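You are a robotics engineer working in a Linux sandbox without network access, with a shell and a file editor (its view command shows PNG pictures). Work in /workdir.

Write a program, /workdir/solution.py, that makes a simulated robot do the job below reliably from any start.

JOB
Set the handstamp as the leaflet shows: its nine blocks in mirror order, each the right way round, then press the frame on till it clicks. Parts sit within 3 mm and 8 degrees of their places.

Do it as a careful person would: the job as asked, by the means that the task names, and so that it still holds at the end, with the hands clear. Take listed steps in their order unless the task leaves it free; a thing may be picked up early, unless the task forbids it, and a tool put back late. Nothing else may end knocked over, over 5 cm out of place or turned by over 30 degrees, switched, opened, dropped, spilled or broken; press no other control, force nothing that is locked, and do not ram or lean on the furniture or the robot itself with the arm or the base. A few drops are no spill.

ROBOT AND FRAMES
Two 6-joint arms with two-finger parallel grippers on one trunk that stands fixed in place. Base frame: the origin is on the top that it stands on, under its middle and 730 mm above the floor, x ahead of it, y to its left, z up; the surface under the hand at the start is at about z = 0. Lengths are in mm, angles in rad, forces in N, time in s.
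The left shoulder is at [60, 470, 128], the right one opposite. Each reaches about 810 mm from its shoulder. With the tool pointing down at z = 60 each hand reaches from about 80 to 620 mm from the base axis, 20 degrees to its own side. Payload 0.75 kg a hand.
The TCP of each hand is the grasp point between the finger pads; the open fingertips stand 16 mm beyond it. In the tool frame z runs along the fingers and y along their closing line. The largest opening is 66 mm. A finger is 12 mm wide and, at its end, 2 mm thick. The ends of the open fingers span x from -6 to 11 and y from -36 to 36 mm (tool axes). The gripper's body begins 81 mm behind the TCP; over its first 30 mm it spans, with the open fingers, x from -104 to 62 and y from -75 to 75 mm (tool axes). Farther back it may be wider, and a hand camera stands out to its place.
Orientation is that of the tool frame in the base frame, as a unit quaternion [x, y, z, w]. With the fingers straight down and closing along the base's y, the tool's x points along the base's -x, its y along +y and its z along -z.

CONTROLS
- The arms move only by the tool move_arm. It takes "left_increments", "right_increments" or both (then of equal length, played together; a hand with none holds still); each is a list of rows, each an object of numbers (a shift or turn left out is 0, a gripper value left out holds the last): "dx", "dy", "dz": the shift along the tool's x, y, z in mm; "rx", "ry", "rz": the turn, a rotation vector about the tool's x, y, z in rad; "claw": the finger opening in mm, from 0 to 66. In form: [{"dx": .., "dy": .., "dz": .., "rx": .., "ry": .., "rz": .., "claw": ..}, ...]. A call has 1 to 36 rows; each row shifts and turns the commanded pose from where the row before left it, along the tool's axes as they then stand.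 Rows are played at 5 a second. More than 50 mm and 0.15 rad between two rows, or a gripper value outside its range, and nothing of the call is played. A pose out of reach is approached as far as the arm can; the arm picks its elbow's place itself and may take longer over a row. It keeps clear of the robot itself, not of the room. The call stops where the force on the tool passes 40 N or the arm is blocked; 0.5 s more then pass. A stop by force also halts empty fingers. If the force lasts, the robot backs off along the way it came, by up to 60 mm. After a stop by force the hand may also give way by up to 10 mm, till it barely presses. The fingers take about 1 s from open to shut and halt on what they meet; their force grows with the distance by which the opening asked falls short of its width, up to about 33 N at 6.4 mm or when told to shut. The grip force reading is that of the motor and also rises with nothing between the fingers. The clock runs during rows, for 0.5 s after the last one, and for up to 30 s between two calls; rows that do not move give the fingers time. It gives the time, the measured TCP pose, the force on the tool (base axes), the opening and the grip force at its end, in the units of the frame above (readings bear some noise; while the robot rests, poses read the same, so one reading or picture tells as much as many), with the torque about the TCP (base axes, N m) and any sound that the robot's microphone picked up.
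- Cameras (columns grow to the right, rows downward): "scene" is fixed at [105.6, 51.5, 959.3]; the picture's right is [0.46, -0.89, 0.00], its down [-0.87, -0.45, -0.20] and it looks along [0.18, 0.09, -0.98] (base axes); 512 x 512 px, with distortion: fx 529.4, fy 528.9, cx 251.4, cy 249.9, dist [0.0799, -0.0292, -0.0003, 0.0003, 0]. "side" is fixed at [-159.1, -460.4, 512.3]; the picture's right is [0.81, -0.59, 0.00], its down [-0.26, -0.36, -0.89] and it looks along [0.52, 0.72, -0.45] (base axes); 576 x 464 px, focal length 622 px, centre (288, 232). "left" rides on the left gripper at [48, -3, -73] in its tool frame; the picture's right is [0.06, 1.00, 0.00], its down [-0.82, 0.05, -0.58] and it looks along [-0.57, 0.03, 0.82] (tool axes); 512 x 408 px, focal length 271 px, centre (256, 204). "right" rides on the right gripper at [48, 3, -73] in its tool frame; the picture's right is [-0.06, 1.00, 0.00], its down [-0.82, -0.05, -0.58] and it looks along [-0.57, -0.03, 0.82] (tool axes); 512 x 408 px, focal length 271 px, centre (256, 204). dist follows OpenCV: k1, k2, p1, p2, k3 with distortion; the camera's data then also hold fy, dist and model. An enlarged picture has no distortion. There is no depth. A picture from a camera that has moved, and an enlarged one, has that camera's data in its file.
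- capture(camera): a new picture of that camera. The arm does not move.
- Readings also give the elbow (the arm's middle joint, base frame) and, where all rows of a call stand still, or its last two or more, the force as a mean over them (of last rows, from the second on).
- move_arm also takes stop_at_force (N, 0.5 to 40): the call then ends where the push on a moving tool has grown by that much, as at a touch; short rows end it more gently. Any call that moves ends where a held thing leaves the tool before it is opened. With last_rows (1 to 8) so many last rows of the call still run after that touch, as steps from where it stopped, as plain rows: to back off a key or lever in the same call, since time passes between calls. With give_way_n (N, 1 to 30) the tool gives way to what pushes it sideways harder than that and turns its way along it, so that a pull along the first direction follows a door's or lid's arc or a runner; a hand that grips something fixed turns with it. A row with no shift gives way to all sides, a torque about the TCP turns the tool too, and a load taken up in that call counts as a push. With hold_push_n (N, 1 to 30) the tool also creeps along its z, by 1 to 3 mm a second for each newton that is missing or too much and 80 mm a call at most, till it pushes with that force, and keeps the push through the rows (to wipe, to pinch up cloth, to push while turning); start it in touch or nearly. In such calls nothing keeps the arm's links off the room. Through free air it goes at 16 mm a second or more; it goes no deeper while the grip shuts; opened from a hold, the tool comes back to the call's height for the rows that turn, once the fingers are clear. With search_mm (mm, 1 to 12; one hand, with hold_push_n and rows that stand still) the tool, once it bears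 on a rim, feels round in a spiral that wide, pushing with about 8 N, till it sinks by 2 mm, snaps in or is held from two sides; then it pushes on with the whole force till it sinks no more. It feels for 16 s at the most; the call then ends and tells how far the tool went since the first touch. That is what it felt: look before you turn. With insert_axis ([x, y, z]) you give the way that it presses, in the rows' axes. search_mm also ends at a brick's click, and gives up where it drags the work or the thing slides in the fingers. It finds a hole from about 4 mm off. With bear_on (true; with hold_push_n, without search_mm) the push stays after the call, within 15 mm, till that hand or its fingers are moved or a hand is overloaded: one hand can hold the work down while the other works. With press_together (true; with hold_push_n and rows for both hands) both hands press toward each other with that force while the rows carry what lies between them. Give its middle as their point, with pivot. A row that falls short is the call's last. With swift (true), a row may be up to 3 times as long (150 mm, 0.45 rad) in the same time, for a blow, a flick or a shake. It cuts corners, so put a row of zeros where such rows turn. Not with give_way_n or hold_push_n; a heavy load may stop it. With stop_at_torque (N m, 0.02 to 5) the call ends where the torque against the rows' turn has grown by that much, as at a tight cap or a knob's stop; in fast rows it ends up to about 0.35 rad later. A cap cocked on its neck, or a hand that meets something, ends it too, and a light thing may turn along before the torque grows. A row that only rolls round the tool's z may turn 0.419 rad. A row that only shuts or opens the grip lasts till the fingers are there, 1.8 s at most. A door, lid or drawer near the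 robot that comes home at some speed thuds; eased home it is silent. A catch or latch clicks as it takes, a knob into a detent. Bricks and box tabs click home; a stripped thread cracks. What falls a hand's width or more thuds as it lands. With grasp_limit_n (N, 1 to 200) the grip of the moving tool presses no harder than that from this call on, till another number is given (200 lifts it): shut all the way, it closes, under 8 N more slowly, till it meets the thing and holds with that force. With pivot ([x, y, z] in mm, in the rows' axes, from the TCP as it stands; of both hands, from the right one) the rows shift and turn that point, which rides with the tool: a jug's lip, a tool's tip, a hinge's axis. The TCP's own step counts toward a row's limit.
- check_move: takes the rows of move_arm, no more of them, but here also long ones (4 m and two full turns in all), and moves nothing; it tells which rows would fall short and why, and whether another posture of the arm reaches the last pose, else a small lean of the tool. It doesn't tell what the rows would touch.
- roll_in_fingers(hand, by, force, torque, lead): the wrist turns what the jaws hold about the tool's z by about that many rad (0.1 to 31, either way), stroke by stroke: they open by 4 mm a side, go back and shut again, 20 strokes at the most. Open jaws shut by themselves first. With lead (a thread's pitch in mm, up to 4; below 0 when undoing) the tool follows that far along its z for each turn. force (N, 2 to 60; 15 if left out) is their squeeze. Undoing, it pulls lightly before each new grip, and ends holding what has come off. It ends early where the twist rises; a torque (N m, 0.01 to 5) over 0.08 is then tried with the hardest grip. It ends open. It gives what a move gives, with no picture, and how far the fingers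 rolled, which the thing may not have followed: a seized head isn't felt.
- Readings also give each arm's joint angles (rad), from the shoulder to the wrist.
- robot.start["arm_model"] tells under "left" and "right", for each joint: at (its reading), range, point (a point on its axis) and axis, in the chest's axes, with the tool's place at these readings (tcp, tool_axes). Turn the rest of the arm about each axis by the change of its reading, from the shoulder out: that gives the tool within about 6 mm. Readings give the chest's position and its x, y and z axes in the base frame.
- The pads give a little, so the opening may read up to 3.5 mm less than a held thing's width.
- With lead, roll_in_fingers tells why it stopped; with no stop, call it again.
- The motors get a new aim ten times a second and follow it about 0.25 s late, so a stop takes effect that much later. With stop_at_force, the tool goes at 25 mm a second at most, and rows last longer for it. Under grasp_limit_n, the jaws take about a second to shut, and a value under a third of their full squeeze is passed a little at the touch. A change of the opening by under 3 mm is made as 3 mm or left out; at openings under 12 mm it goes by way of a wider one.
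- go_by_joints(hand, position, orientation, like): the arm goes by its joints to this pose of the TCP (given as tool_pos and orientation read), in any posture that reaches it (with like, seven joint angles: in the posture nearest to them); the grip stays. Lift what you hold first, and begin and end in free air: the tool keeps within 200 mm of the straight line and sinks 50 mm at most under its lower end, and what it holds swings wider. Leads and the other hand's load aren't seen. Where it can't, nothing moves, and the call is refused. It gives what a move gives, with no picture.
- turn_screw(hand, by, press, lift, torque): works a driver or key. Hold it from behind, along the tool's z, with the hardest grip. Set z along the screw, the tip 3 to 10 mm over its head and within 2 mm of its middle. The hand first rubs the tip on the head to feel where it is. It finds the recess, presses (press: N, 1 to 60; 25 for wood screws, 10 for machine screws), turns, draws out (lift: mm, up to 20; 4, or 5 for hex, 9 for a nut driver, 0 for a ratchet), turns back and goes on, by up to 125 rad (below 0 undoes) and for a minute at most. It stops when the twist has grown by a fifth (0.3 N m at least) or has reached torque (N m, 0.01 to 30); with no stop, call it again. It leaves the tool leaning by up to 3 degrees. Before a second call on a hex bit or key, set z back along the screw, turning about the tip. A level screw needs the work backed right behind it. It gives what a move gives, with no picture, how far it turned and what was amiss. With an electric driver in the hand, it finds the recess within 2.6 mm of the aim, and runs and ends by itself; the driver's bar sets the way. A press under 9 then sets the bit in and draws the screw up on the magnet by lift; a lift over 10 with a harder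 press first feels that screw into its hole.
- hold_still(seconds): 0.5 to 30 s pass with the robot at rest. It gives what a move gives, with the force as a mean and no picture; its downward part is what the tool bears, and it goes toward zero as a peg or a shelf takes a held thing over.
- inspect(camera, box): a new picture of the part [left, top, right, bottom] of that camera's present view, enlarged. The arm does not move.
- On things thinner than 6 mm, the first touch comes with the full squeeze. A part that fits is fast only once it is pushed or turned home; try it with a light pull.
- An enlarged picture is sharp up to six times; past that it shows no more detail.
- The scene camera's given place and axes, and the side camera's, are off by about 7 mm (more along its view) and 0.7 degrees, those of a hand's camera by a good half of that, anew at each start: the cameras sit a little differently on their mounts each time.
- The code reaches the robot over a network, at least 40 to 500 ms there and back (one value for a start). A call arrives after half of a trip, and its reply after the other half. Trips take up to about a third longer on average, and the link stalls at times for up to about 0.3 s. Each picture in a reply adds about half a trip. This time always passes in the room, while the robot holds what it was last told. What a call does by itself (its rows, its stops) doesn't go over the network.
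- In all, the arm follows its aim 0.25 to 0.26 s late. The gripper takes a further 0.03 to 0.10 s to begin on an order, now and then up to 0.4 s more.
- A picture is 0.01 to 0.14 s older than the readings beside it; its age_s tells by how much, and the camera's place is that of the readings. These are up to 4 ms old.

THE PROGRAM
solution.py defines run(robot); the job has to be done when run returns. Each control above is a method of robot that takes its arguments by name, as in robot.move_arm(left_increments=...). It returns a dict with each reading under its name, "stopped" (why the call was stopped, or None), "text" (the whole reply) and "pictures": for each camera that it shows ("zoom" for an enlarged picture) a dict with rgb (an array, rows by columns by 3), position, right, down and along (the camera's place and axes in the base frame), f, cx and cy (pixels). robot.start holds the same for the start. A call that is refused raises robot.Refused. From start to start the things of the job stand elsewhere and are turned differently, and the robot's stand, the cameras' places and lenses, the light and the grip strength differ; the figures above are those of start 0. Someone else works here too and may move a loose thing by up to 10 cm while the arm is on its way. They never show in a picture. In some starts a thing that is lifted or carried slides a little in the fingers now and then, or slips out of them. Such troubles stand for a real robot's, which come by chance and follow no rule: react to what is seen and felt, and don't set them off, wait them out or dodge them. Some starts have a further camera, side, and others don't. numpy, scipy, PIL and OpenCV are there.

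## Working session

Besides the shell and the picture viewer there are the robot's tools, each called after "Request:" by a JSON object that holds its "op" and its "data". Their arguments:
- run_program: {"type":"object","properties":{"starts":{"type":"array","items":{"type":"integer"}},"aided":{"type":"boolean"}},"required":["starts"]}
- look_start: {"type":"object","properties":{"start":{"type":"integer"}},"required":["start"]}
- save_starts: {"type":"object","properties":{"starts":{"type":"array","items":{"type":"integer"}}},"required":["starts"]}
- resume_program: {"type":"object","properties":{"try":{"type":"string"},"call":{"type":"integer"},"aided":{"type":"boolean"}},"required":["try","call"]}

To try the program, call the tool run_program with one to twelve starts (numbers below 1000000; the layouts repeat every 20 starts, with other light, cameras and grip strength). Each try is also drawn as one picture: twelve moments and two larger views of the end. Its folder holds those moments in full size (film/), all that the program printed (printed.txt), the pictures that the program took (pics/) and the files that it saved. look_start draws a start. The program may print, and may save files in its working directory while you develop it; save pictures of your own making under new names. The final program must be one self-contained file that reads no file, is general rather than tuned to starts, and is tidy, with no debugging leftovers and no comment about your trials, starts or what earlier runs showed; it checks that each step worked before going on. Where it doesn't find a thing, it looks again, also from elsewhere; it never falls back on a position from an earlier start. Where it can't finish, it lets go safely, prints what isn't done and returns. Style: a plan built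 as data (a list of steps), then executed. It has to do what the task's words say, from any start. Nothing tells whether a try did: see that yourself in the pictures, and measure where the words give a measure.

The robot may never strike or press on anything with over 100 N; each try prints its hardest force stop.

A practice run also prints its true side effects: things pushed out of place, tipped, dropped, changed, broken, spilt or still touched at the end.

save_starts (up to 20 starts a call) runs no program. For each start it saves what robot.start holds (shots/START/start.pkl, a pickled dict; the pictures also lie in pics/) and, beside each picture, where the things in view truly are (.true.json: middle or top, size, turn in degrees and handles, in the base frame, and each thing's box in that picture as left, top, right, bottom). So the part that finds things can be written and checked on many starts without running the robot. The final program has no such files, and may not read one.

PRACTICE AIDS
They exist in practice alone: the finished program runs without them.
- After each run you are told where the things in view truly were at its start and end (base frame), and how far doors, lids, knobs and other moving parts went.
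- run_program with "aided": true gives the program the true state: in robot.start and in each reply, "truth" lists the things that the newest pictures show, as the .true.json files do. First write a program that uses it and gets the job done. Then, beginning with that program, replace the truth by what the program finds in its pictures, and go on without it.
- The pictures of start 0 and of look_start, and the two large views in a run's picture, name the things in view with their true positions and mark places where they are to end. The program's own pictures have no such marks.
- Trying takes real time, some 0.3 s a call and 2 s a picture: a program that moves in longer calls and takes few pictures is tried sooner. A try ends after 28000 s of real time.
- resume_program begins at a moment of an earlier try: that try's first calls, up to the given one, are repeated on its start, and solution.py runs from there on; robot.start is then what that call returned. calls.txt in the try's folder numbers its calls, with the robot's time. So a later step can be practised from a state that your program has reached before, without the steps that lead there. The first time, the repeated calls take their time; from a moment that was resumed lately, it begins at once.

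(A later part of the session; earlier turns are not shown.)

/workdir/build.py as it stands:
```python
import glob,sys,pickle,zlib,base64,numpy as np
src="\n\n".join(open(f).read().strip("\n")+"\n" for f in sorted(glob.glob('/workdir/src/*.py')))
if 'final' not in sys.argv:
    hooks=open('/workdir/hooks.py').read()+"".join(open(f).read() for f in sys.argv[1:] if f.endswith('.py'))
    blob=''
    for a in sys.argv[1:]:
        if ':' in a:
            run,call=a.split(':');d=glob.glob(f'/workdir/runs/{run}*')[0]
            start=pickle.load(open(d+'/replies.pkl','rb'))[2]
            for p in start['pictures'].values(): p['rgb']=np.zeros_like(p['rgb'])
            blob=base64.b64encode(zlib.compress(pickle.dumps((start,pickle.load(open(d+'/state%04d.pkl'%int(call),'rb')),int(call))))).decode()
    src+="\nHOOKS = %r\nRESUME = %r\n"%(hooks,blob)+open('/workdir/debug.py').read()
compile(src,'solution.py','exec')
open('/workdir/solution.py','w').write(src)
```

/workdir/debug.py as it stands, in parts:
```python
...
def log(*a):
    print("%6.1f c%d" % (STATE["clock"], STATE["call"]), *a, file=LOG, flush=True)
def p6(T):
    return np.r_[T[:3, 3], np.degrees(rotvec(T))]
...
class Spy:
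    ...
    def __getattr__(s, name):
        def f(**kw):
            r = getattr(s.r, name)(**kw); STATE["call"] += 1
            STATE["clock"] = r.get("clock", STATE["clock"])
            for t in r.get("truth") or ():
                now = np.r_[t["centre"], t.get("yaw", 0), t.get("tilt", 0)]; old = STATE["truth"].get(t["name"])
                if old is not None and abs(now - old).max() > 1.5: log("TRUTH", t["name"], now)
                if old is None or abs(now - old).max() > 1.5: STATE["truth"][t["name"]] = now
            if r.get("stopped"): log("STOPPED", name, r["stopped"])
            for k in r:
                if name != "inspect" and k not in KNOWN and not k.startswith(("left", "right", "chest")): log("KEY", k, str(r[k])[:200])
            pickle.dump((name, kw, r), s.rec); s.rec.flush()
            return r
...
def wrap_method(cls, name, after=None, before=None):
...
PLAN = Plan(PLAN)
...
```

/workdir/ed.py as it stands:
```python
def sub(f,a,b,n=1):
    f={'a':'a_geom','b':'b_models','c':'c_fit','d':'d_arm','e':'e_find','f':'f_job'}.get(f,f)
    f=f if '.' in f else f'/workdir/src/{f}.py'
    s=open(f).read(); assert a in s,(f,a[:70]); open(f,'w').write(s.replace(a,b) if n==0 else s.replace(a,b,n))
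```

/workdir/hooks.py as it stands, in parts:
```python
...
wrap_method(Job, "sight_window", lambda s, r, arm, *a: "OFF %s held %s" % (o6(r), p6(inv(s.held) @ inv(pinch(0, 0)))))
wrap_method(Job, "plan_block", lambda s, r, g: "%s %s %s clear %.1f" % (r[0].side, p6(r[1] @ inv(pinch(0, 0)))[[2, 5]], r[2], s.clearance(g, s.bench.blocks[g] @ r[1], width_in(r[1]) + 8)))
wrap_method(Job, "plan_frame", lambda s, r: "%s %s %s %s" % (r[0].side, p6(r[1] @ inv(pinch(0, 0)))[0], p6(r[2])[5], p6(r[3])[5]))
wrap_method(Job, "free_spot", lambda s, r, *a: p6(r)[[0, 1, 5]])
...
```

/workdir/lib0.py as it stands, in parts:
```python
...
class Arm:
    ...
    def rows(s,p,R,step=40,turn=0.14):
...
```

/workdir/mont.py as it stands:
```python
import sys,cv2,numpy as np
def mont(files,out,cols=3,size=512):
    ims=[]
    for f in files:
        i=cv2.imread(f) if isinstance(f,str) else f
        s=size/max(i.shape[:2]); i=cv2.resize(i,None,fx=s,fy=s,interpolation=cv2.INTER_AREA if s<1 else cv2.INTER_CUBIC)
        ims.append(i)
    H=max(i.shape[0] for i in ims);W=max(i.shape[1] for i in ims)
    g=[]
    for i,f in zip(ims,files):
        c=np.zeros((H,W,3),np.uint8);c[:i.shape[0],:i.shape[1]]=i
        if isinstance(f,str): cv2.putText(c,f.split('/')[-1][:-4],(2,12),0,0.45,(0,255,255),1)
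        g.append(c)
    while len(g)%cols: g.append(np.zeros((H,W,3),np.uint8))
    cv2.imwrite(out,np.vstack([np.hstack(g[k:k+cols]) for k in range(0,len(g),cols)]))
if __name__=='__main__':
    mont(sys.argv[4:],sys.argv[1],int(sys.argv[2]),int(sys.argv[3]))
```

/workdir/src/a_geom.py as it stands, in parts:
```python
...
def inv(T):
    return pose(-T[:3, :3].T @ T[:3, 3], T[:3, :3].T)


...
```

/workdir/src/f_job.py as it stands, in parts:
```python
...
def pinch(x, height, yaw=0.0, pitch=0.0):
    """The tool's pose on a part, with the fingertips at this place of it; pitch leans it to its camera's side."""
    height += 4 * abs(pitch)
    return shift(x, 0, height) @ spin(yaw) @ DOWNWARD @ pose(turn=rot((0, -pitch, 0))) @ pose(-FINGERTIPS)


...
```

```bash
cd /workdir; sed -i "s/'f':'f_job'}/'f':'f_job','g':'g_plan'}/" ed.py; python3 -c "
from ed import sub
sub('f','for height in (12, 17) * (cost < np.inf):','for height in (12, 17) if cost < np.inf else ():')"; export OMP_NUM_THREADS=1 OPENBLAS_NUM_THREADS=1;(python3 t_plan.py 0 1 2 3 4 5 6 7 8 9 > /tmp/a.txt 2>&1 & python3 t_plan.py 10 11 12 13 14 15 16 17 18 19 >/tmp/b.txt 2>&1; wait); cat /tmp/a.txt /tmp/b.txt
```

```text
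0 Ml Ir^-15 Nr Tl 4r-15 7l 2l 3l 8l+23 | F l  0 -114 -90 9 t6
1 Mlr Ir Nr+11 Tl+11 4r 7lxl 2l 3l 8r | F r  0 -86 -90 39 t7
2 Ml Ir+11 Nr Tl 4r 7l 2l 3l 8r-7 | F r  0 -90 -90 32 t6
3 Ml+11 Ir Nr Tl 4r 7l 2l 3l 8r | F r  0 -101 -90 34 t5
4 Mlr Ir Nr Tl+23 4r-15 7l 2l+11 3l(2.8) 8r-15 | F l +23 0 -68 -90 20 t6
5 Ml Ir Nr Tl 4r 7l 2l 3l 8r-7 | F r  0 -91 -90 32 t6
6 Ml+23 Ir+11 Nr+23 Tl+11 4r 7l 2l 3l 8r | F r  0 -115 -90 20 t5
7 Ml+11 Ir Nr Tl 4r 7l 2l 3l 8r | F r  0 -45 -90 7 t5
8 Mlr Ir Nr Tl+11 4r 7l+23(2.4) 2l 3l 8r | F r  0 150 90 32 t7
9 Ml+11 Ir Nr Tl 4r 7l 2l 3l 8r | F l  0 103 90 7 t6
10 Ml+23 Irx+11r Nr Tl+11 4r 7l 2l 3l 8r | F l  0 -114 -90 20 t6
11 Ml+11 Ir Nr Tl 4r 7lx+11l 2l 3l 8r | F l  0 -102 -90 5 t6
12 Ml+23 Ir Nr Tl+11 4r 7l 2l 3l 8r | F r  0 -75 -90 14 t6
13 Mlr Ir Nr Tl+23 4r 7r-7 2l+11 3rxr 8r | F r  0 -83 -90 21 t7
14 Ml+11 Ir Nr Tl 4r 7l 2ll 3l 8r | F l  0 -106 -90 4 t7
15 Ml+11 Irxl Nr Tll 4r 7l 2l 3l 8r | F r +11 0 59 90 8 t7
16 Ml+11 Ir+23 Nr Tl 4r 7l 2l 3l 8r | F r  0 -95 -90 30 t6
17 Ml+23 Ir Nr Tl+11 4r 7l 2l 3l 8r | F l +11 0 -91 -90 21 t6
18 Ml+11 Ir Nr+11 Tl 4r 7l 2l 3l 8r | F l  0 80 90 18 t5
19 Ml+23 Ir Nr Tl+23 4r-15 7l+11 2l+11 3l+11 8r-15 | F r +11 0 90 90 16 t5
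```

```bash
cd /workdir; python3 - <<'E'
from ed import sub
sub('/workdir/hooks.py','''p6(r[1] @ inv(pinch(0, 0)))[[2, 5]], r[2]''','''p6(r[1] @ inv(pinch(0, 0)))[[2, 4, 5]], r[2]''')
sub('/workdir/hooks.py','''"%s %s %s %s" % (r[0].side, p6(r[1] @ inv(pinch(0, 0)))[0]''','''"%s %s %s %s" % (r[0].side, p6(r[1] @ inv(pinch(0, 0)))[[0, 4]]''')
open('/workdir/hooks.py','a').write('''wrap_method(Arm, "true_up", lambda s, r, seen, known: "seen %s zero %s" % (p6(inv(known) @ seen), (1000 * (s.chain.zero - s.given.zero)).round()))\n''')
sub('/workdir/debug.py','''            for k in r:
                if name != "inspect" and k not in KNOWN and not k.startswith(("left", "right", "chest")): log("KEY", k, str(r[k])[:200])''','''            for k in r:
                if name != "inspect" and k not in KNOWN and not k.startswith(("left_", "right_", "chest", "stop")): log("KEY", k, str(r[k])[:200])''')
sub('/workdir/debug.py','''                if old is not None and abs(now - old).max() > 1.5: log("TRUTH", t["name"], now)''','''                if old is not None and abs(now - old).max() > 1.5: log("TRUTH" if NAMES.get(t["name"], t["name"]) != getattr(getattr(PLAN, "job", None), "load", None) else "truth", NAMES.get(t["name"], t["name"]), now)''')
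sub('/workdir/debug.py','''KNOWN = ''','''NAMES={'retaining frame':'frame','letter m block':'M','letter i block':'I','letter n block':'N','letter t block':'T','figure four block':'4','figure seven block':'7','figure two block':'2','figure three block':'3','figure eight block':'8','letter k block':'K','letter a block':'A','figure six block':'6'}
KNOWN = ''')
E
python3 build.py
```

```text
(no output)
```

Request:
{"op": "run_program", "data": {"starts": [4,6], "aided": true}}

```text
start 4: the program ran to its end; ended at 987 s after 637 calls; force stops 0; side effects: none; picture: runs/019_start4/film.png
truly, at the start (base frame, mm): letter m block middle [319.0, 187.0, 23.0], turned -174.0 degrees; letter i block middle [224.0, -130.0, 23.0], turned 134.0 degrees; letter n block middle [149.0, -149.0, 23.0], turned -159.0 degrees; letter t block middle [176.0, 189.0, 23.0], turned -123.0 degrees; figure four block middle [260.0, -202.0, 23.0], turned 62.0 degrees; figure seven block middle [150.0, 116.0, 23.0], turned -69.0 degrees; figure two block middle [267.0, 221.0, 23.0], turned 89.0 degrees; figure three block middle [210.0, 109.0, 23.0], turned -26.0 degrees; figure eight block middle [155.0, -215.0, 23.0], turned -87.0 degrees; retaining frame middle [302.0, 24.0, 15.0], turned -68.0 degrees; letter k block middle [220.0, -270.0, 23.0], turned -96.0 degrees; handstamp leaflet middle [514.0, -96.0, 133.0], turned -93.0 degrees; type board middle [230.0, -10.0, 27.0], turned -90.0 degrees; type holder middle [170.0, -10.0, 40.0], turned -90.0 degrees; figure six block middle [155.0, -270.0, 23.0], turned -83.0 degrees; letter a block middle [155.0, 250.0, 23.0], turned -76.0 degrees
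truly, at the end (base frame, mm): letter m block middle [170.0, -76.0, 64.0], turned -90.0 degrees; letter i block middle [170.0, -60.0, 64.0], turned 90.0 degrees; letter n block middle [170.0, -45.0, 64.0], turned 89.0 degrees; letter t block middle [170.0, -30.0, 64.0], turned -90.0 degrees; figure four block middle [170.0, -7.0, 64.0], turned -90.0 degrees; figure seven block middle [170.0, 8.0, 64.0], turned -90.0 degrees; figure two block middle [170.0, 23.0, 64.0], turned -90.0 degrees; figure three block middle [170.0, 39.0, 64.0], turned -90.0 degrees; figure eight block middle [170.0, 53.0, 64.0], turned -90.0 degrees; retaining frame middle [170.0, -11.0, 66.0], turned -90.0 degrees; letter k block middle [220.0, -270.0, 23.0], turned -96.0 degrees; figure six block middle [155.0, -270.0, 23.0], turned -83.0 degrees; letter a block middle [155.0, 250.0, 23.0], turned -76.0 degrees
find the holder with each hand: the right camera does not find the holder
find the holder with each hand: the right camera does not find the holder
find the holder with each hand: the right camera does not find the holder
The stamp is set and its frame has clicked on.

start 6: the program ran to its end; ended at 1055 s after 780 calls; force stops 0; side effects: none; picture: runs/019_start6/film.png
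truly, at the start (base frame, mm): letter m block middle [337.0, 156.0, 23.0], turned -9.0 degrees; letter i block middle [312.0, -143.0, 23.0], turned -13.0 degrees; letter n block middle [284.0, -182.0, 23.0], turned -140.0 degrees; letter t block middle [255.0, 145.0, 23.0], turned -99.0 degrees; figure four block middle [320.0, -265.0, 23.0], turned -79.0 degrees; figure seven block middle [275.0, 75.0, 23.0], turned 22.0 degrees; figure two block middle [322.0, 232.0, 23.0], turned -76.0 degrees; figure three block middle [320.0, 90.0, 23.0], turned -8.0 degrees; figure eight block middle [268.0, -269.0, 23.0], turned -120.0 degrees; retaining frame middle [407.0, -120.0, 15.0], turned 65.0 degrees; letter k block middle [320.0, -320.0, 23.0], turned -96.0 degrees; type holder middle [270.0, -60.0, 40.0], turned -90.0 degrees; figure six block middle [255.0, -320.0, 23.0], turned -83.0 degrees; type board middle [330.0, -60.0, 27.0], turned -90.0 degrees; letter a block middle [255.0, 200.0, 23.0], turned -76.0 degrees; handstamp leaflet middle [591.0, -19.0, 133.0], turned -93.0 degrees
truly, at the end (base frame, mm): letter m block middle [271.0, -123.0, 64.0], turned -90.0 degrees; letter i block middle [271.0, -108.0, 64.0], turned -90.0 degrees; letter n block middle [271.0, -93.0, 64.0], turned 90.0 degrees; letter t block middle [271.0, -78.0, 64.0], turned -90.0 degrees; figure four block middle [271.0, -55.0, 64.0], turned -90.0 degrees; figure seven block middle [271.0, -40.0, 64.0], turned -90.0 degrees; figure two block middle [271.0, -24.0, 64.0], turned -90.0 degrees; figure three block middle [271.0, -10.0, 64.0], turned -90.0 degrees; figure eight block middle [271.0, 5.0, 64.0], turned 90.0 degrees; retaining frame middle [271.0, -59.0, 66.0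], turned 90.0 degrees; letter k block middle [320.0, -320.0, 23.0], turned -96.0 degrees; figure six block middle [255.0, -320.0, 23.0], turned -83.0 degrees; letter a block middle [255.0, 200.0, 23.0], turned -76.0 degrees; tasting tray middle [345.0, 785.0, 14.0], turned -90.0 degrees
set block M: the part does not go into its place
The stamp is set and its frame has clicked on.
```

```bash
cd /workdir; grep -E "true_up|sight_holder|SETBACK" runs/019_start4/log.txt | cut -c1-200 | head -50; echo; grep -E "true_up|sight_holder|SETBACK" runs/019_start6/log.txt | cut -c1-200; tail -1 runs/019_start*/log.txt
```

```text
  23.4 c23 SETBACK sight_holder the right camera does not find the holder t_holder:0.33/0.00/285
  44.1 c41 SETBACK sight_holder the right camera does not find the holder t_holder:0.32/0.00/281
  64.2 c59 SETBACK sight_holder the right camera does not find the holder t_holder:0.30/0.00/264
  84.6 c77   true_up seen [ 0.3  12.2  -7.33  0.07 -0.72  3.17] zero [ -2.   8.  10.  -6.  -6. -55.] t_holder:0.49/0.00/432
  90.0 c79   true_up seen [-2.53  9.66  2.67  0.03 -1.37 -0.04] zero [ -3.   6.   6. -13.  18. -55.] t_holder:0.64/0.00/473
  93.6 c81   true_up seen [ -6.49   7.93 -10.07  -0.08  -4.15   1.24] zero [ -2.  13.  14. -38.  59. -71.] t_holder:0.52/0.00/212
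  96.1 c83   true_up seen [-23.32   5.21   1.35   1.64  -0.61  -0.59] zero [ -1.  12.   9. -64.  63. -57.] t_holder:0.61/0.00/428
  96.1 c83   sight_holder r [-11.83 167.59  60.21   0.18  -0.33  -0.82] 
 112.8 c87   true_up seen [-6.58  7.01 -0.36  0.12  1.49  0.03] zero [-1. -1. -1. -9. 24.  1.] t_holder:0.61/0.00/511
 118.1 c89   true_up seen [ 0.19  6.32 -0.87 -0.01  1.58  0.58] zero [ -2.  -1.  -2. -16.  46.  12.] t_holder:0.55/0.00/370
 121.7 c91   true_up seen [ 5.64  5.27 -0.95 -0.07 -2.24 -0.64] zero [-3.  3.  4. -2.  6. -3.] t_holder:0.72/0.00/266
 124.0 c93   true_up seen [-4.26  6.02  2.79  2.24 -0.3   0.09] zero [ -3.   0.  -0. -34.  -0.   4.] t_holder:0.58/0.00/489
 124.0 c93   sight_holder l [  7.32 165.14  60.31   0.27  -0.05  -0.8 ] 
 317.1 c197 SETBACK sight_pocket block N has moved in the fingers t_pocket:0.96/0.96/81
 682.6 c408 SETBACK sight_pocket block 3 has moved in the fingers t_pocket:0.82/0.82/69

  22.1 c23   true_up seen [6.22 5.45 2.19 0.04 1.57 2.07] zero [ -2.  -3.  -3.   8. -15. -39.] t_holder:0.74/0.00/617
  27.4 c25   true_up seen [12.22  3.9   0.58  0.01 -0.2   0.1 ] zero [ -3.  -4.  -3.   6. -10. -41.] t_holder:0.82/0.00/610
  30.9 c27   true_up seen [11.49  3.42 -1.23 -0.07 -0.09 -0.48] zero [ -5.  -3.  -1.   4. -10. -35.] t_holder:0.83/0.00/372
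  33.2 c29   true_up seen [9.16 2.12 1.52 1.32 0.11 0.24] zero [ -5.  -5.  -2. -14. -16. -36.] t_holder:0.83/0.00/548
  33.2 c29   sight_holder r [ 57.67 260.18  60.11   0.17   0.08   0.52] 
  48.8 c33   true_up seen [10.47  6.18  2.05 -0.08 -0.42  1.53] zero [-1. -2. -3.  3. -3. 26.] t_holder:0.66/0.00/533
  54.0 c35   true_up seen [ 9.19  5.58  0.46 -0.09 -1.09 -0.09] zero [ -2.  -2.  -4.  11. -19.  25.] t_holder:0.74/0.00/538
  59.3 c38   true_up seen [ 4.82  2.37 -1.64 -0.02  5.   -2.94] zero [  1.  -5.  -7. -29.  49. -27.] t_holder:0.53/0.00/183
  61.8 c40   true_up seen [25.11  3.77 -1.73 -1.75  0.83  2.21] zero [ 1. -3. -5. -7. 62. 15.] t_holder:0.50/0.00/398
  61.8 c40   sight_holder l [ 75.46 273.32  60.03  -0.28   0.37   0.55] 
 219.8 c152 SETBACK seat_block the part does not go into its place tail: option used in invalid context -- 1
```

```bash
cd /workdir; awk '/> seat_block l M/{f=1} f' runs/019_start6/log.txt | grep -v " truth " | head -70 | cut -c1-190
```

```text
  81.2 c51 > seat_block l M
  84.2 c52 KEY left joints allow a turn about the tool's z of [4.014, -1.92]
  88.6 c53 KEY left joints allow a turn about the tool's z of [2.618, -3.316]
  88.6 c54   sight_pocket l 6 off [ 0.65  0.1  36.63  1.2   2.7  -1.17] H [139.17 273.09  63.11  -1.47  -1.87   1.62] t_pocket:0.83/0.83/67 t_pocket:0.73/0.00/176
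  90.7 c55 KEY left joints allow a turn about the tool's z of [2.618, -3.316]
  92.7 c56 KEY left joints allow a turn about the tool's z of [2.618, -3.316]
  92.7 c56   approach 20 miss [-0.39 -0.09 -5.    0.42  0.31  0.02] 
  92.7 c57   sight_pocket l 3 off [-4.74 -0.84 14.84 -0.76  1.03 -0.51] H [143.16 274.25  63.49  -1.01  -2.45   2.18] t_pocket:0.85/0.85/69 t_pocket:0.65/0.00/177
  94.8 c58 KEY left joints allow a turn about the tool's z of [2.618, -3.316]
  96.8 c59 KEY left joints allow a turn about the tool's z of [2.618, -3.316]
  96.8 c59   approach 10 miss [ 0.37 -0.39 -0.82  0.1  -0.33 -0.34] 
  96.8 c60   sight_pocket l 0 off [-0.6   0.44  2.29  0.52  0.69 -0.39] H [143.59 274.55  63.53  -1.21  -3.05   2.22] t_pocket:0.84/0.84/68 t_pocket:0.64/0.00/151
  98.8 c61 KEY left joints allow a turn about the tool's z of [2.618, -3.316]
 100.8 c62 KEY left joints allow a turn about the tool's z of [2.618, -3.316]
 100.8 c62   approach 10 miss [-0.26  0.48 -0.81  0.15  0.19 -0.14] 
 100.8 c63   sight_pocket l 0 off [-0.6  -0.48  2.19 -0.23  0.64 -0.19] H [143.62 274.68  63.82  -1.16  -3.52   2.28] t_pocket:0.84/0.84/68 t_pocket:0.58/0.00/135
 102.8 c64 KEY left joints allow a turn about the tool's z of [2.618, -3.316]
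 104.8 c65 KEY left joints allow a turn about the tool's z of [2.618, -3.316]
 104.8 c65   approach 10 miss [ 1.29  0.71 -1.07 -0.02  0.18  0.33] 
 104.8 c66   sight_pocket l 0 off [-0.72  1.    2.15 -0.21  0.12  0.31] H [143.68 274.94  63.96  -1.11  -3.66   2.32] t_pocket:0.84/0.84/68 t_pocket:0.59/0.00/142
 106.8 c67 KEY left joints allow a turn about the tool's z of [2.618, -3.316]
 108.8 c68 KEY left joints allow a turn about the tool's z of [2.618, -3.316]
 108.8 c68   approach 10 miss [ 0.65  0.35  0.99  0.   -0.23 -0.24] 
 108.8 c69   sight_pocket l 0 off [ 0.72  0.91  4.13  0.33  0.09 -0.17] H [142.78 274.71  64.03  -1.22  -3.75   2.23] t_pocket:0.85/0.85/69 t_pocket:0.58/0.00/142
 110.8 c70 KEY left joints allow a turn about the tool's z of [2.618, -3.316]
 112.8 c71 KEY left joints allow a turn about the tool's z of [2.618, -3.316]
 112.8 c71   approach 10 miss [-0.49 -0.38 -0.87  0.   -0.11 -0.15] 
 112.8 c72   sight_pocket l 0 off [ 0.45 -0.31  2.34 -0.14  0.18 -0.25] H [142.59 274.59  64.12  -0.98  -3.92   2.33] t_pocket:0.84/0.84/68 t_pocket:0.57/0.00/135
 114.8 c73 KEY left joints allow a turn about the tool's z of [2.618, -3.316]
 114.8 c73   sink 6.8 [ 275.11 -138.29   95.6 ] F [-0.4, 1.3, 10.3] 
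 114.8 c74   sight_pocket l 0 off [ 1.13 -0.17  1.79  0.15 -0.22 -0.17] H [142.55 274.81  64.24  -1.26  -4.02   2.32] t_pocket:0.85/0.85/69 t_pocket:0.55/0.00/131
 116.8 c75 KEY left joints allow a turn about the tool's z of [2.618, -3.316]
 118.6 c76 KEY left joints allow a turn about the tool's z of [2.618, -3.316]
 120.6 c77 KEY left joints allow a turn about the tool's z of [2.618, -3.316]
 120.6 c77   approach 10 miss [-0.37 -0.34 -0.84  0.05  0.3  -0.17] 
 120.6 c78   sight_pocket l 0 off [-0.04 -0.97  2.59 -0.17  0.04 -0.17] H [142.57 275.23  64.11  -1.4   -4.     2.34] t_pocket:0.85/0.85/69 t_pocket:0.56/0.00/134
 122.7 c79 KEY left joints allow a turn about the tool's z of [2.618, -3.316]
 124.7 c80 KEY left joints allow a turn about the tool's z of [2.618, -3.316]
 124.7 c80   approach 10 miss [-0.23  0.2  -1.19  0.05  0.04  0.27] 
 124.7 c81   sight_pocket l 0 off [-0.22 -0.06  2.09  0.18  0.05  0.29] H [142.53 275.    64.16  -1.59  -4.01   2.31] t_pocket:0.84/0.84/68 t_pocket:0.50/0.00/117
 126.7 c82 KEY left joints allow a turn about the tool's z of [2.618, -3.316]
 126.7 c82   sink 6.6 [ 275.78 -138.08   95.43] F [1.9, -0.6, 11.8] 
 126.7 c83   sight_pocket l 0 off [ 1.28  0.21  1.76  0.36 -0.53  0.11] H [142.33 274.97  64.12  -1.72  -3.96   2.37] t_pocket:0.85/0.85/69 t_pocket:0.56/0.00/133
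 128.7 c84 KEY left joints allow a turn about the tool's z of [2.618, -3.316]
 130.6 c85 KEY left joints allow a turn about the tool's z of [2.618, -3.316]
 132.6 c86 KEY left joints allow a turn about the tool's z of [2.618, -3.316]
 132.6 c86   approach 10 miss [-0.34  0.51 -0.02 -0.05 -0.08  0.07] 
 132.6 c87   sight_pocket l 0 off [-1.84 -0.47  3.15  0.21  0.07  0.09] H [142.52 275.18  64.41  -1.85  -4.09   2.34] t_pocket:0.85/0.85/69 t_pocket:0.55/0.00/128
 134.6 c88 KEY left joints allow a turn about the tool's z of [2.618, -3.316]
 136.6 c89 KEY left joints allow a turn about the tool's z of [2.618, -3.316]
 136.6 c89   approach 10 miss [-1.07 -0.14  0.61  0.18  0.09 -0.02] 
 136.6 c90   sight_pocket l 0 off [-0.96 -0.89  3.8  -0.22  0.16  0.01] H [142.74 274.78  64.43  -1.72  -4.06   2.33] t_pocket:0.86/0.86/70 t_pocket:0.57/0.00/136
 138.7 c91 KEY left joints allow a turn about the tool's z of [2.618, -3.316]
 138.7 c91   sink 8.3 [ 275.54 -138.06   95.52] F [0.8, 0.6, 11.7] 
 138.7 c92   sight_pocket l 0 off [ 1.35 -0.69  1.74 -0.2  -0.52  0.02] H [142.27 275.4   64.22  -1.59  -4.09   2.37] t_pocket:0.88/0.88/71 t_pocket:0.56/0.00/135
 140.7 c93 KEY left joints allow a turn about the tool's z of [2.618, -3.316]
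 142.5 c94 KEY left joints allow a turn about the tool's z of [2.618, -3.316]
 144.3 c95 KEY left joints allow a turn about the tool's z of [2.618, -3.316]
 146.3 c96 KEY left joints allow a turn about the tool's z of [2.618, -3.316]
 146.3 c96   approach 10 miss [-0.84 -1.05  2.67 -0.13  0.05  0.08] 
 146.3 c97   sight_pocket l 0 off [-0.66 -0.55  6.02 -0.23 -0.17  0.15] H [143.07 275.04  64.41  -1.42  -4.05   2.31] t_pocket:0.86/0.86/70 t_pocket:0.58/0.00/144
 148.7 c98 KEY left joints allow a turn about the tool's z of [2.618, -3.316]
 148.7 c98   sink 10.5 [ 276.34 -138.08   95.6 ] F [0.8, -1.2, 13.9] 
 148.7 c99   sight_pocket l 0 off [ 1.44  0.38  1.72 -0.02 -0.85  0.21] H [142.42 275.34  64.37  -1.41  -4.12   2.35] t_pocket:0.84/0.84/68 t_pocket:0.58/0.00/139
 150.7 c100 KEY left joints allow a turn about the tool's z of [2.618, -3.316]
 152.5 c101 KEY left joints allow a turn about the tool's z of [2.618, -3.316]
 154.5 c102 KEY left joints allow a turn about the tool's z of [2.618, -3.316]
 154.5 c102   approach 10 miss [ 0.89  0.35  2.43 -0.14 -0.24 -0.32] 
 154.5 c103   sight_pocket l 0 off [-1.83  1.4   5.94  0.13 -0.3  -0.3 ] H [142.89 274.91  64.44  -1.33  -3.96   2.31] t_pocket:0.86/0.86/70 t_pocket:0.59/0.00/147
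 156.5 c104 KEY left joints allow a turn about the tool's z of [2.618, -3.316]
```

```bash
cd /workdir; python3 mont.py v/a.png 3 512 runs/019_start6/f00{27,38,40}.jpg runs/019_start4/f00{23,81,83}.jpg runs/019_start6/f00{54,66}.jpg runs/019_start4/f0077.jpg
```

```text
(no output)
```

View /workdir/v/a.png

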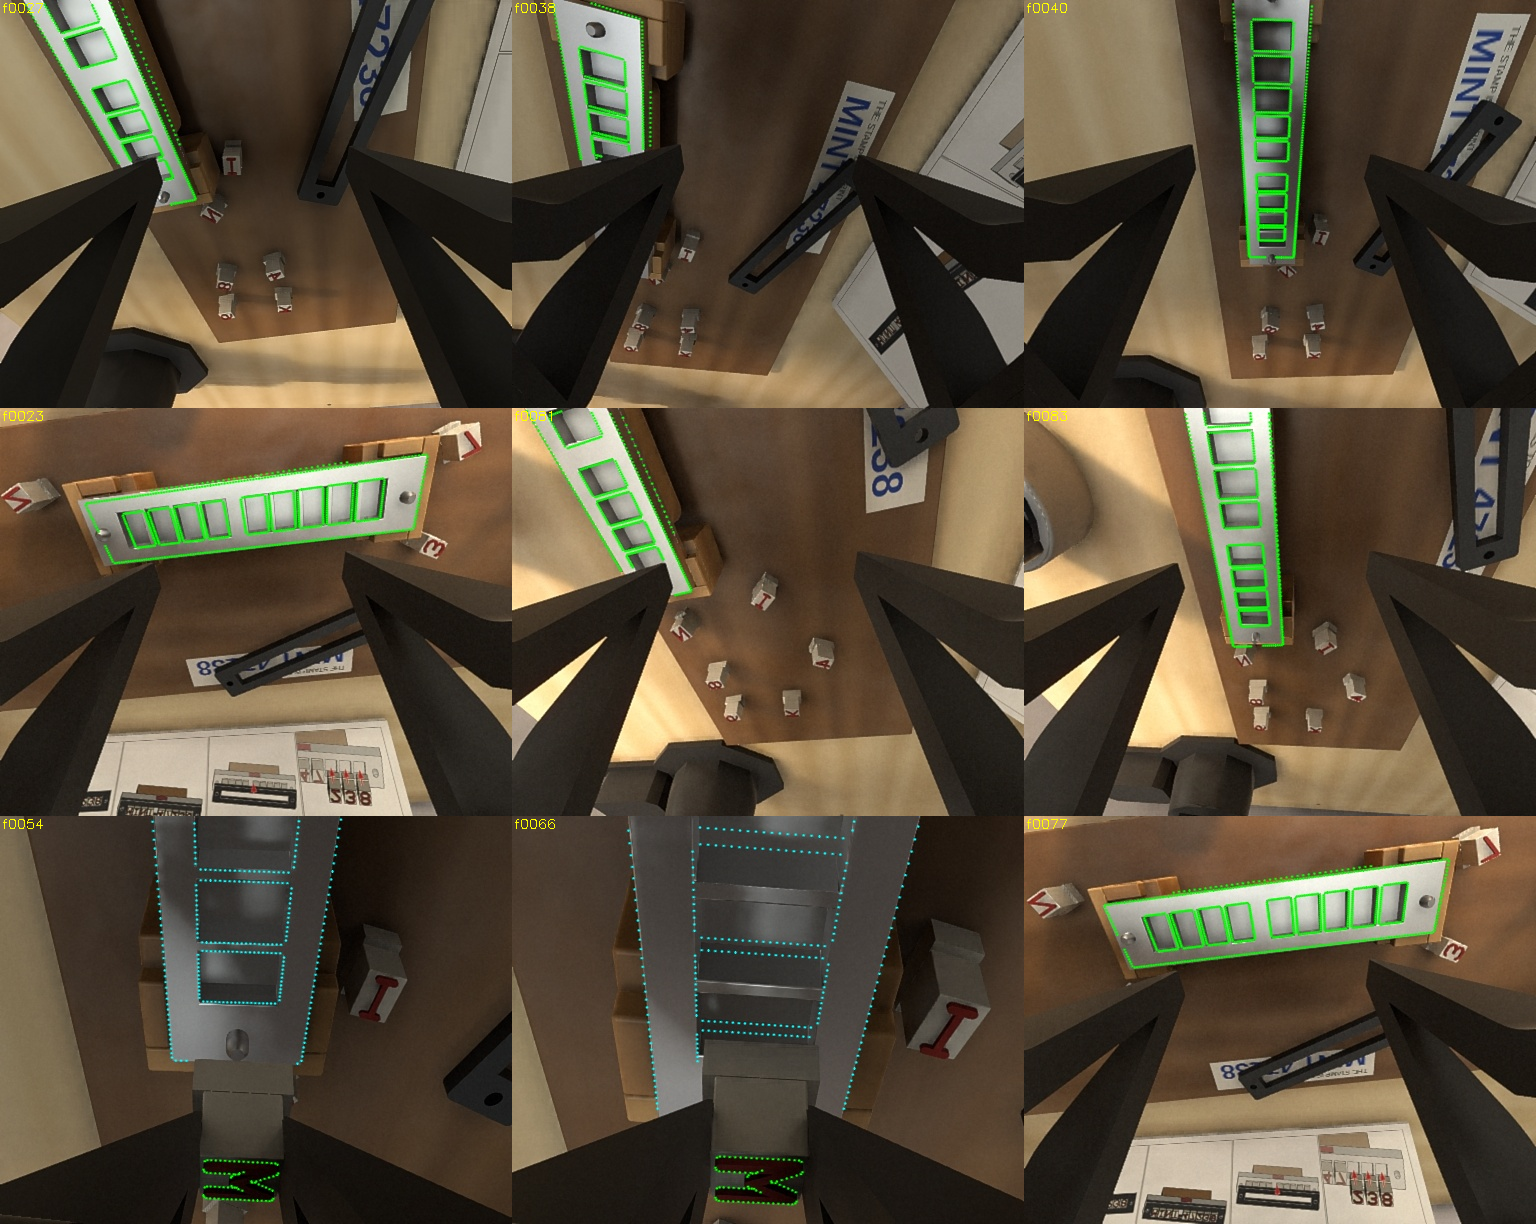

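```bash
cd /workdir; python3 - <<'E'
from ed import sub
sub('/workdir/debug.py','"chest", "stop"))','"chest", "stop", "left joints", "right joints"))')
E
cat > stat.py <<'E'
import sys,re,glob
for d in sys.argv[1:]:
  for f in sorted(glob.glob(f'/workdir/runs/{d}*/log.txt')):
    L=[l for l in open(f)];print(f.split('/')[-2],L[-1].strip())
    cur=None;rows=[]
    for l in L:
        w=l.split()
        if len(w)<4: continue
        if w[2]=='>' and w[3] in('pick','lay_frame','press_frame'): cur={'n':' '.join(w[3:6]),'c':w[1],'app':0,'hov':0,'sink':0,'f':[],'ev':[],'g':[],'b':[]};rows.append(cur)
        if cur is None:
            if w[2] in('SETBACK','STOPPED','KEY'): print('  ',l.strip()[:130])
            continue
        if w[2]=='approach':
            if w[3]=='10': cur['hov']+=1
            elif w[3]=='miss': cur['app']+=1
        if w[2]=='sink': cur['sink']+=1
        if w[2]=='sight_pocket': cur['f'].append(float(w[-1].split(':')[1].split('/')[0]))
        if w[2] in('sight_block','sight_frame'): cur['b'].append(float(w[-1].split(':')[1].split('/')[0]))
        if w[2]=='gauge':
            v=re.search(r'held \[(.*?)\]',l).group(1).split();cur['g'].append('(%.1f %.1f p%.0f %s)'%(float(v[0]),float(v[2]),float(v[4]),w[-1].split(':')[-1][:4] if ':' in w[-1] else ''))
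        if w[2]=='put_down' or w[3]=='put_down': cur['ev'].append('relay')
        if w[2] in('SETBACK','STOPPED','KEY'): cur['ev'].append(w[1]+' '+' '.join(w[3:])[:70])
        if w[2]=='TRUTH' and w[3] not in cur['n'].split()[-1:]: cur['ev'].append(w[1]+' '+' '.join(w[3:]))
    for r in rows: print('  %-5s %-13s a%d h%d s%d'%(r['c'],r['n'],r['app'],r['hov'],r['sink']),'b%.2f'%min(r['b']) if r['b'] else '','p%.2f-%.2f'%(min(r['f']),max(r['f'])) if r['f'] else '',*r['g'],' | '.join(r['ev'])[:260])
E
mv stat.py st.py; python3 st.py 019
```

```text
019_start4 982.1 c637 END real 824
   6.0 c2 KEY left joints allow a turn about the tool's z of [2.967, -2.967]
   11.3 c5 KEY right joints allow a turn about the tool's z of [2.967, -2.967]
   23.4 c22 KEY right joints allow a turn about the tool's z of [1.745, -4.363]
   23.4 c23 SETBACK sight_holder the right camera does not find the holder t_holder:0.33/0.00/285
   32.5 c24 KEY right joints allow a turn about the tool's z of [2.967, -2.967]
   44.1 c40 KEY right joints allow a turn about the tool's z of [1.745, -4.363]
   44.1 c41 SETBACK sight_holder the right camera does not find the holder t_holder:0.32/0.00/281
   52.8 c42 KEY right joints allow a turn about the tool's z of [2.967, -2.967]
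   64.2 c58 KEY right joints allow a turn about the tool's z of [1.745, -4.363]
   64.2 c59 SETBACK sight_holder the right camera does not find the holder t_holder:0.30/0.00/264
   72.9 c60 KEY right joints allow a turn about the tool's z of [2.967, -2.967]
   84.6 c76 KEY right joints allow a turn about the tool's z of [1.745, -4.363]
   90.0 c78 KEY right joints allow a turn about the tool's z of [0.873, -5.061]
   93.6 c80 KEY right joints allow a turn about the tool's z of [0.175, -5.76]
   96.1 c82 KEY right joints allow a turn about the tool's z of [0.175, -5.76]
   104.3 c84 KEY right joints allow a turn about the tool's z of [2.793, -3.316]
   106.4 c85 KEY right joints allow a turn about the tool's z of [2.967, -2.967]
   112.8 c86 KEY left joints allow a turn about the tool's z of [4.363, -1.745]
   118.1 c88 KEY left joints allow a turn about the tool's z of [3.491, -2.443]
   121.7 c90 KEY left joints allow a turn about the tool's z of [2.793, -3.316]
   124.0 c92 KEY left joints allow a turn about the tool's z of [2.793, -3.316]
  c93   pick l M      a2 h0 s6 b0.86  (0.0 11.4 p-0 0.91) (0.0 11.5 p-0 0.98) c94 left joints allow a turn about the tool's z of [0.698, -5.236] | c96 left joints allow a turn about the tool's z of [0.698, -5.236] | c98 left joints allow a turn about the tool's z of [0.698, -5.236] | c99 left joints allow a turn about the tool's z of [0
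  c118  pick r M      a1 h2 s3 b0.91 p0.97-0.99 (1.0 11.0 p7 1.00) c119 left joints allow a turn about the tool's z of [2.618, -3.316] | c120 left joints allow a turn about the tool's z of [2.967, -2.967] | c121 right joints allow a turn about the tool's z of [0.349, -5.585] | c122 right joints allow a turn about the tool's z
  c150  pick r I      a1 h2 s3 b0.93 p1.00-1.00 (-0.1 13.3 p15 1.00) c151 right joints allow a turn about the tool's z of [0.175, -5.934] | c152 right joints allow a turn about the tool's z of [1.396, -4.712] | c154 right joints allow a turn about the tool's z of [1.396, -4.538] | c156 right joints allow a turn about the tool's
  c181  pick r N      a1 h4 s4 b0.95 p0.99-1.00 (-0.6 12.7 p15 1.00) (-0.5 15.2 p15 1.00) c182 right joints allow a turn about the tool's z of [0.175, -5.934] | c183 right joints allow a turn about the tool's z of [2.269, -3.665] | c185 right joints allow a turn about the tool's z of [2.269, -3.665] | c187 right joints allow a turn about the tool's
  c226  pick l T      a1 h5 s3 b0.85 p0.89-0.98 (-0.9 13.8 p-23 0.94) c227 right joints allow a turn about the tool's z of [0.175, -5.76] | c228 right joints allow a turn about the tool's z of [2.618, -3.316] | c229 right joints allow a turn about the tool's z of [2.967, -2.967] | c230 left joints allow a turn about the tool's z
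  c268  pick r 4      a2 h0 s5 b0.96  (0.4 12.7 p0 0.98) (0.4 12.5 p0 1.00) c269 left joints allow a turn about the tool's z of [2.618, -3.316] | c270 left joints allow a turn about the tool's z of [2.967, -2.967] | c271 right joints allow a turn about the tool's z of [3.142, -2.793] | c273 right joints allow a turn about the tool's z
  c293  pick l 4      a1 h3 s3 b0.89 p0.88-0.97 (-0.7 12.5 p-23 0.94) c294 right joints allow a turn about the tool's z of [0.175, -5.76] | c295 right joints allow a turn about the tool's z of [2.793, -3.142] | c296 right joints allow a turn about the tool's z of [2.967, -2.967] | c297 left joints allow a turn about the tool's z
  c328  pick l 7      a1 h1 s3 b0.97 p0.89-0.93 (-0.1 12.2 p-11 1.00) c329 left joints allow a turn about the tool's z of [2.618, -3.316] | c330 left joints allow a turn about the tool's z of [3.142, -2.793] | c332 left joints allow a turn about the tool's z of [3.142, -2.967] | c334 left joints allow a turn about the tool's z o
  c355  pick l 2      a2 h3 s3 b0.87 p0.91-0.95 (0.0 13.4 p-11 0.99) c356 left joints allow a turn about the tool's z of [2.793, -3.316] | c357 left joints allow a turn about the tool's z of [5.585, -0.349] | c359 left joints allow a turn about the tool's z of [5.585, -0.349] | c361 left joints allow a turn about the tool's z o
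  c393  pick l 3      a1 h2 s3 b0.98 p0.87-0.95 (-0.5 16.6 p0 0.99) (-0.5 19.0 p-0 0.99) c394 left joints allow a turn about the tool's z of [2.618, -3.316] | c395 left joints allow a turn about the tool's z of [3.665, -2.269] | c397 left joints allow a turn about the tool's z of [3.665, -2.269] | c399 left joints allow a turn about the tool's z o
  c428  pick r 8      a2 h0 s5 b0.98  (-0.1 12.6 p0 0.97) (-0.0 12.4 p0 0.95) c429 left joints allow a turn about the tool's z of [2.793, -3.316] | c430 left joints allow a turn about the tool's z of [2.967, -2.967] | c431 right joints allow a turn about the tool's z of [0.524, -5.585] | c432 right joints allow a turn about the tool's z
  c454  pick l 8      a1 h5 s3 b0.84 p0.73-0.98 (0.4 13.7 p-11 0.95) c455 right joints allow a turn about the tool's z of [0.175, -5.76] | c456 right joints allow a turn about the tool's z of [2.793, -3.142] | c457 right joints allow a turn about the tool's z of [2.967, -2.967] | c458 left joints allow a turn about the tool's z
  c510  lay_frame     a0 h0 s0   c511 left joints allow a turn about the tool's z of [2.618, -3.316]
  c514  pick l frame  a1 h9 s3 b0.79  (2.6 3.2 p-22 1.00) c515 left joints allow a turn about the tool's z of [2.793, -3.142] | c517 left joints allow a turn about the tool's z of [2.793, -3.142] | c519 left joints allow a turn about the tool's z of [2.793, -3.142] | c520 left joints allow a turn about the tool's z o
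  c593  press_frame   a2 h0 s9   c594 left joints allow a turn about the tool's z of [2.618, -3.316] | c595 left joints allow a turn about the tool's z of [2.618, -3.316] | c599 left joints allow a turn about the tool's z of [2.618, -3.316] | c600 left joints allow a turn about the tool's z o
019_start6 1050.7 c780 END real 941
   6.1 c2 KEY left joints allow a turn about the tool's z of [2.967, -2.967]
   11.3 c5 KEY right joints allow a turn about the tool's z of [2.967, -2.967]
   22.1 c22 KEY right joints allow a turn about the tool's z of [1.92, -4.014]
   27.4 c24 KEY right joints allow a turn about the tool's z of [1.222, -4.887]
   30.9 c26 KEY right joints allow a turn about the tool's z of [0.349, -5.585]
   33.2 c28 KEY right joints allow a turn about the tool's z of [0.349, -5.585]
   41.3 c30 KEY right joints allow a turn about the tool's z of [2.967, -3.142]
   42.7 c31 KEY right joints allow a turn about the tool's z of [2.967, -2.967]
   48.8 c32 KEY left joints allow a turn about the tool's z of [4.189, -1.745]
   54.0 c34 KEY left joints allow a turn about the tool's z of [3.491, -2.618]
   56.1 c36 KEY left joints allow a turn about the tool's z of [3.491, -2.618]
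   59.3 c37 KEY left joints allow a turn about the tool's z of [2.618, -3.316]
   61.8 c39 KEY left joints allow a turn about the tool's z of [2.618, -3.316]
  c40   pick l M      a2 h20 s17 b0.92 p0.50-0.73 (0.5 13.9 p-23 0.87) (0.5 14.0 p-24 0.83) c41 left joints allow a turn about the tool's z of [4.014, -1.92] | c43 left joints allow a turn about the tool's z of [4.189, -1.92] | c45 left joints allow a turn about the tool's z of [4.189, -1.92] | c46 left joints allow a turn about the tool's z of [4.18
  c182  pick r M      a1 h7 s3 b0.87 p0.96-1.00 (-0.8 12.1 p-0 0.98) c183 right joints allow a turn about the tool's z of [0.349, -5.585] | c184 right joints allow a turn about the tool's z of [0.349, -5.585] | c186 right joints allow a turn about the tool's z of [0.349, -5.585] | c188 right joints allow a turn about the tool's
  c227  pick r I      a1 h1 s4 b0.84 p0.93-0.99 (0.1 11.4 p-0 0.90) c228 right joints allow a turn about the tool's z of [0.349, -5.585] | c229 right joints allow a turn about the tool's z of [1.92, -4.014] | c231 right joints allow a turn about the tool's z of [1.745, -4.189] | c233 right joints allow a turn about the tool's 
  c256  pick r N      a1 h3 s3 b0.87 p0.95-0.98 (0.4 13.2 p-23 0.91) c257 right joints allow a turn about the tool's z of [0.349, -5.585] | c258 right joints allow a turn about the tool's z of [2.618, -3.316] | c260 right joints allow a turn about the tool's z of [2.618, -3.316] | c262 right joints allow a turn about the tool's
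  c291  pick l T      a1 h1 s3 b0.86 p0.91-0.97 (0.5 11.4 p-11 0.95) c292 right joints allow a turn about the tool's z of [0.349, -5.585] | c293 right joints allow a turn about the tool's z of [2.967, -3.142] | c294 right joints allow a turn about the tool's z of [2.967, -2.967] | c295 left joints allow a turn about the tool's 
  c322  pick r 4      a2 h4 s4 b0.85 p0.96-1.00 (-0.1 12.6 p0 0.99) c323 left joints allow a turn about the tool's z of [2.618, -3.316] | c324 left joints allow a turn about the tool's z of [2.967, -2.967] | c325 right joints allow a turn about the tool's z of [0.873, -5.061] | c327 right joints allow a turn about the tool's z
  c366  pick l 7      a1 h2 s3 b0.91 p0.79-0.90 (-0.3 11.7 p0 0.96) c367 right joints allow a turn about the tool's z of [0.349, -5.585] | c368 right joints allow a turn about the tool's z of [2.967, -3.142] | c369 right joints allow a turn about the tool's z of [2.967, -2.967] | c370 left joints allow a turn about the tool's 
  c398  pick l 2      a1 h3 s3 b0.91 p0.89-0.98 (2.2 12.5 p-0 0.97) (2.2 12.5 p-0 ) c399 left joints allow a turn about the tool's z of [2.618, -3.316] | c400 left joints allow a turn about the tool's z of [2.443, -3.491] | c402 left joints allow a turn about the tool's z of [2.443, -3.491] | c404 left joints allow a turn about the tool's z o
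  c435  pick l 3      a1 h2 s4 b0.94 p0.80-0.98 (-0.1 10.7 p0 0.99) c436 left joints allow a turn about the tool's z of [2.618, -3.316] | c437 left joints allow a turn about the tool's z of [3.84, -2.094] | c439 left joints allow a turn about the tool's z of [3.84, -2.094] | c441 left joints allow a turn about the tool's z of 
  c467  pick r 8      a1 h3 s3 b0.91 p0.80-1.00 (0.2 10.9 p0 0.97) c468 left joints allow a turn about the tool's z of [2.618, -3.316] | c469 left joints allow a turn about the tool's z of [2.967, -2.967] | c470 right joints allow a turn about the tool's z of [3.316, -2.618] | c472 right joints allow a turn about the tool's z
  c519  lay_frame     a0 h0 s0   c520 right joints allow a turn about the tool's z of [0.349, -5.585] | c521 right joints allow a turn about the tool's z of [0.349, -5.585]
  c524  pick r frame  a1 h19 s22 b0.84  (-0.6 2.4 p-0 0.99) c525 right joints allow a turn about the tool's z of [0.175, -5.76] | c527 right joints allow a turn about the tool's z of [0.175, -5.76] | c529 right joints allow a turn about the tool's z of [0.175, -5.76] | c530 right joints allow a turn about the tool's z 
  c736  press_frame   a2 h0 s9   c737 right joints allow a turn about the tool's z of [0.349, -5.585] | c738 right joints allow a turn about the tool's z of [0.349, -5.585] | c742 right joints allow a turn about the tool's z of [0.349, -5.585] | c743 right joints allow a turn about the tool's
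```

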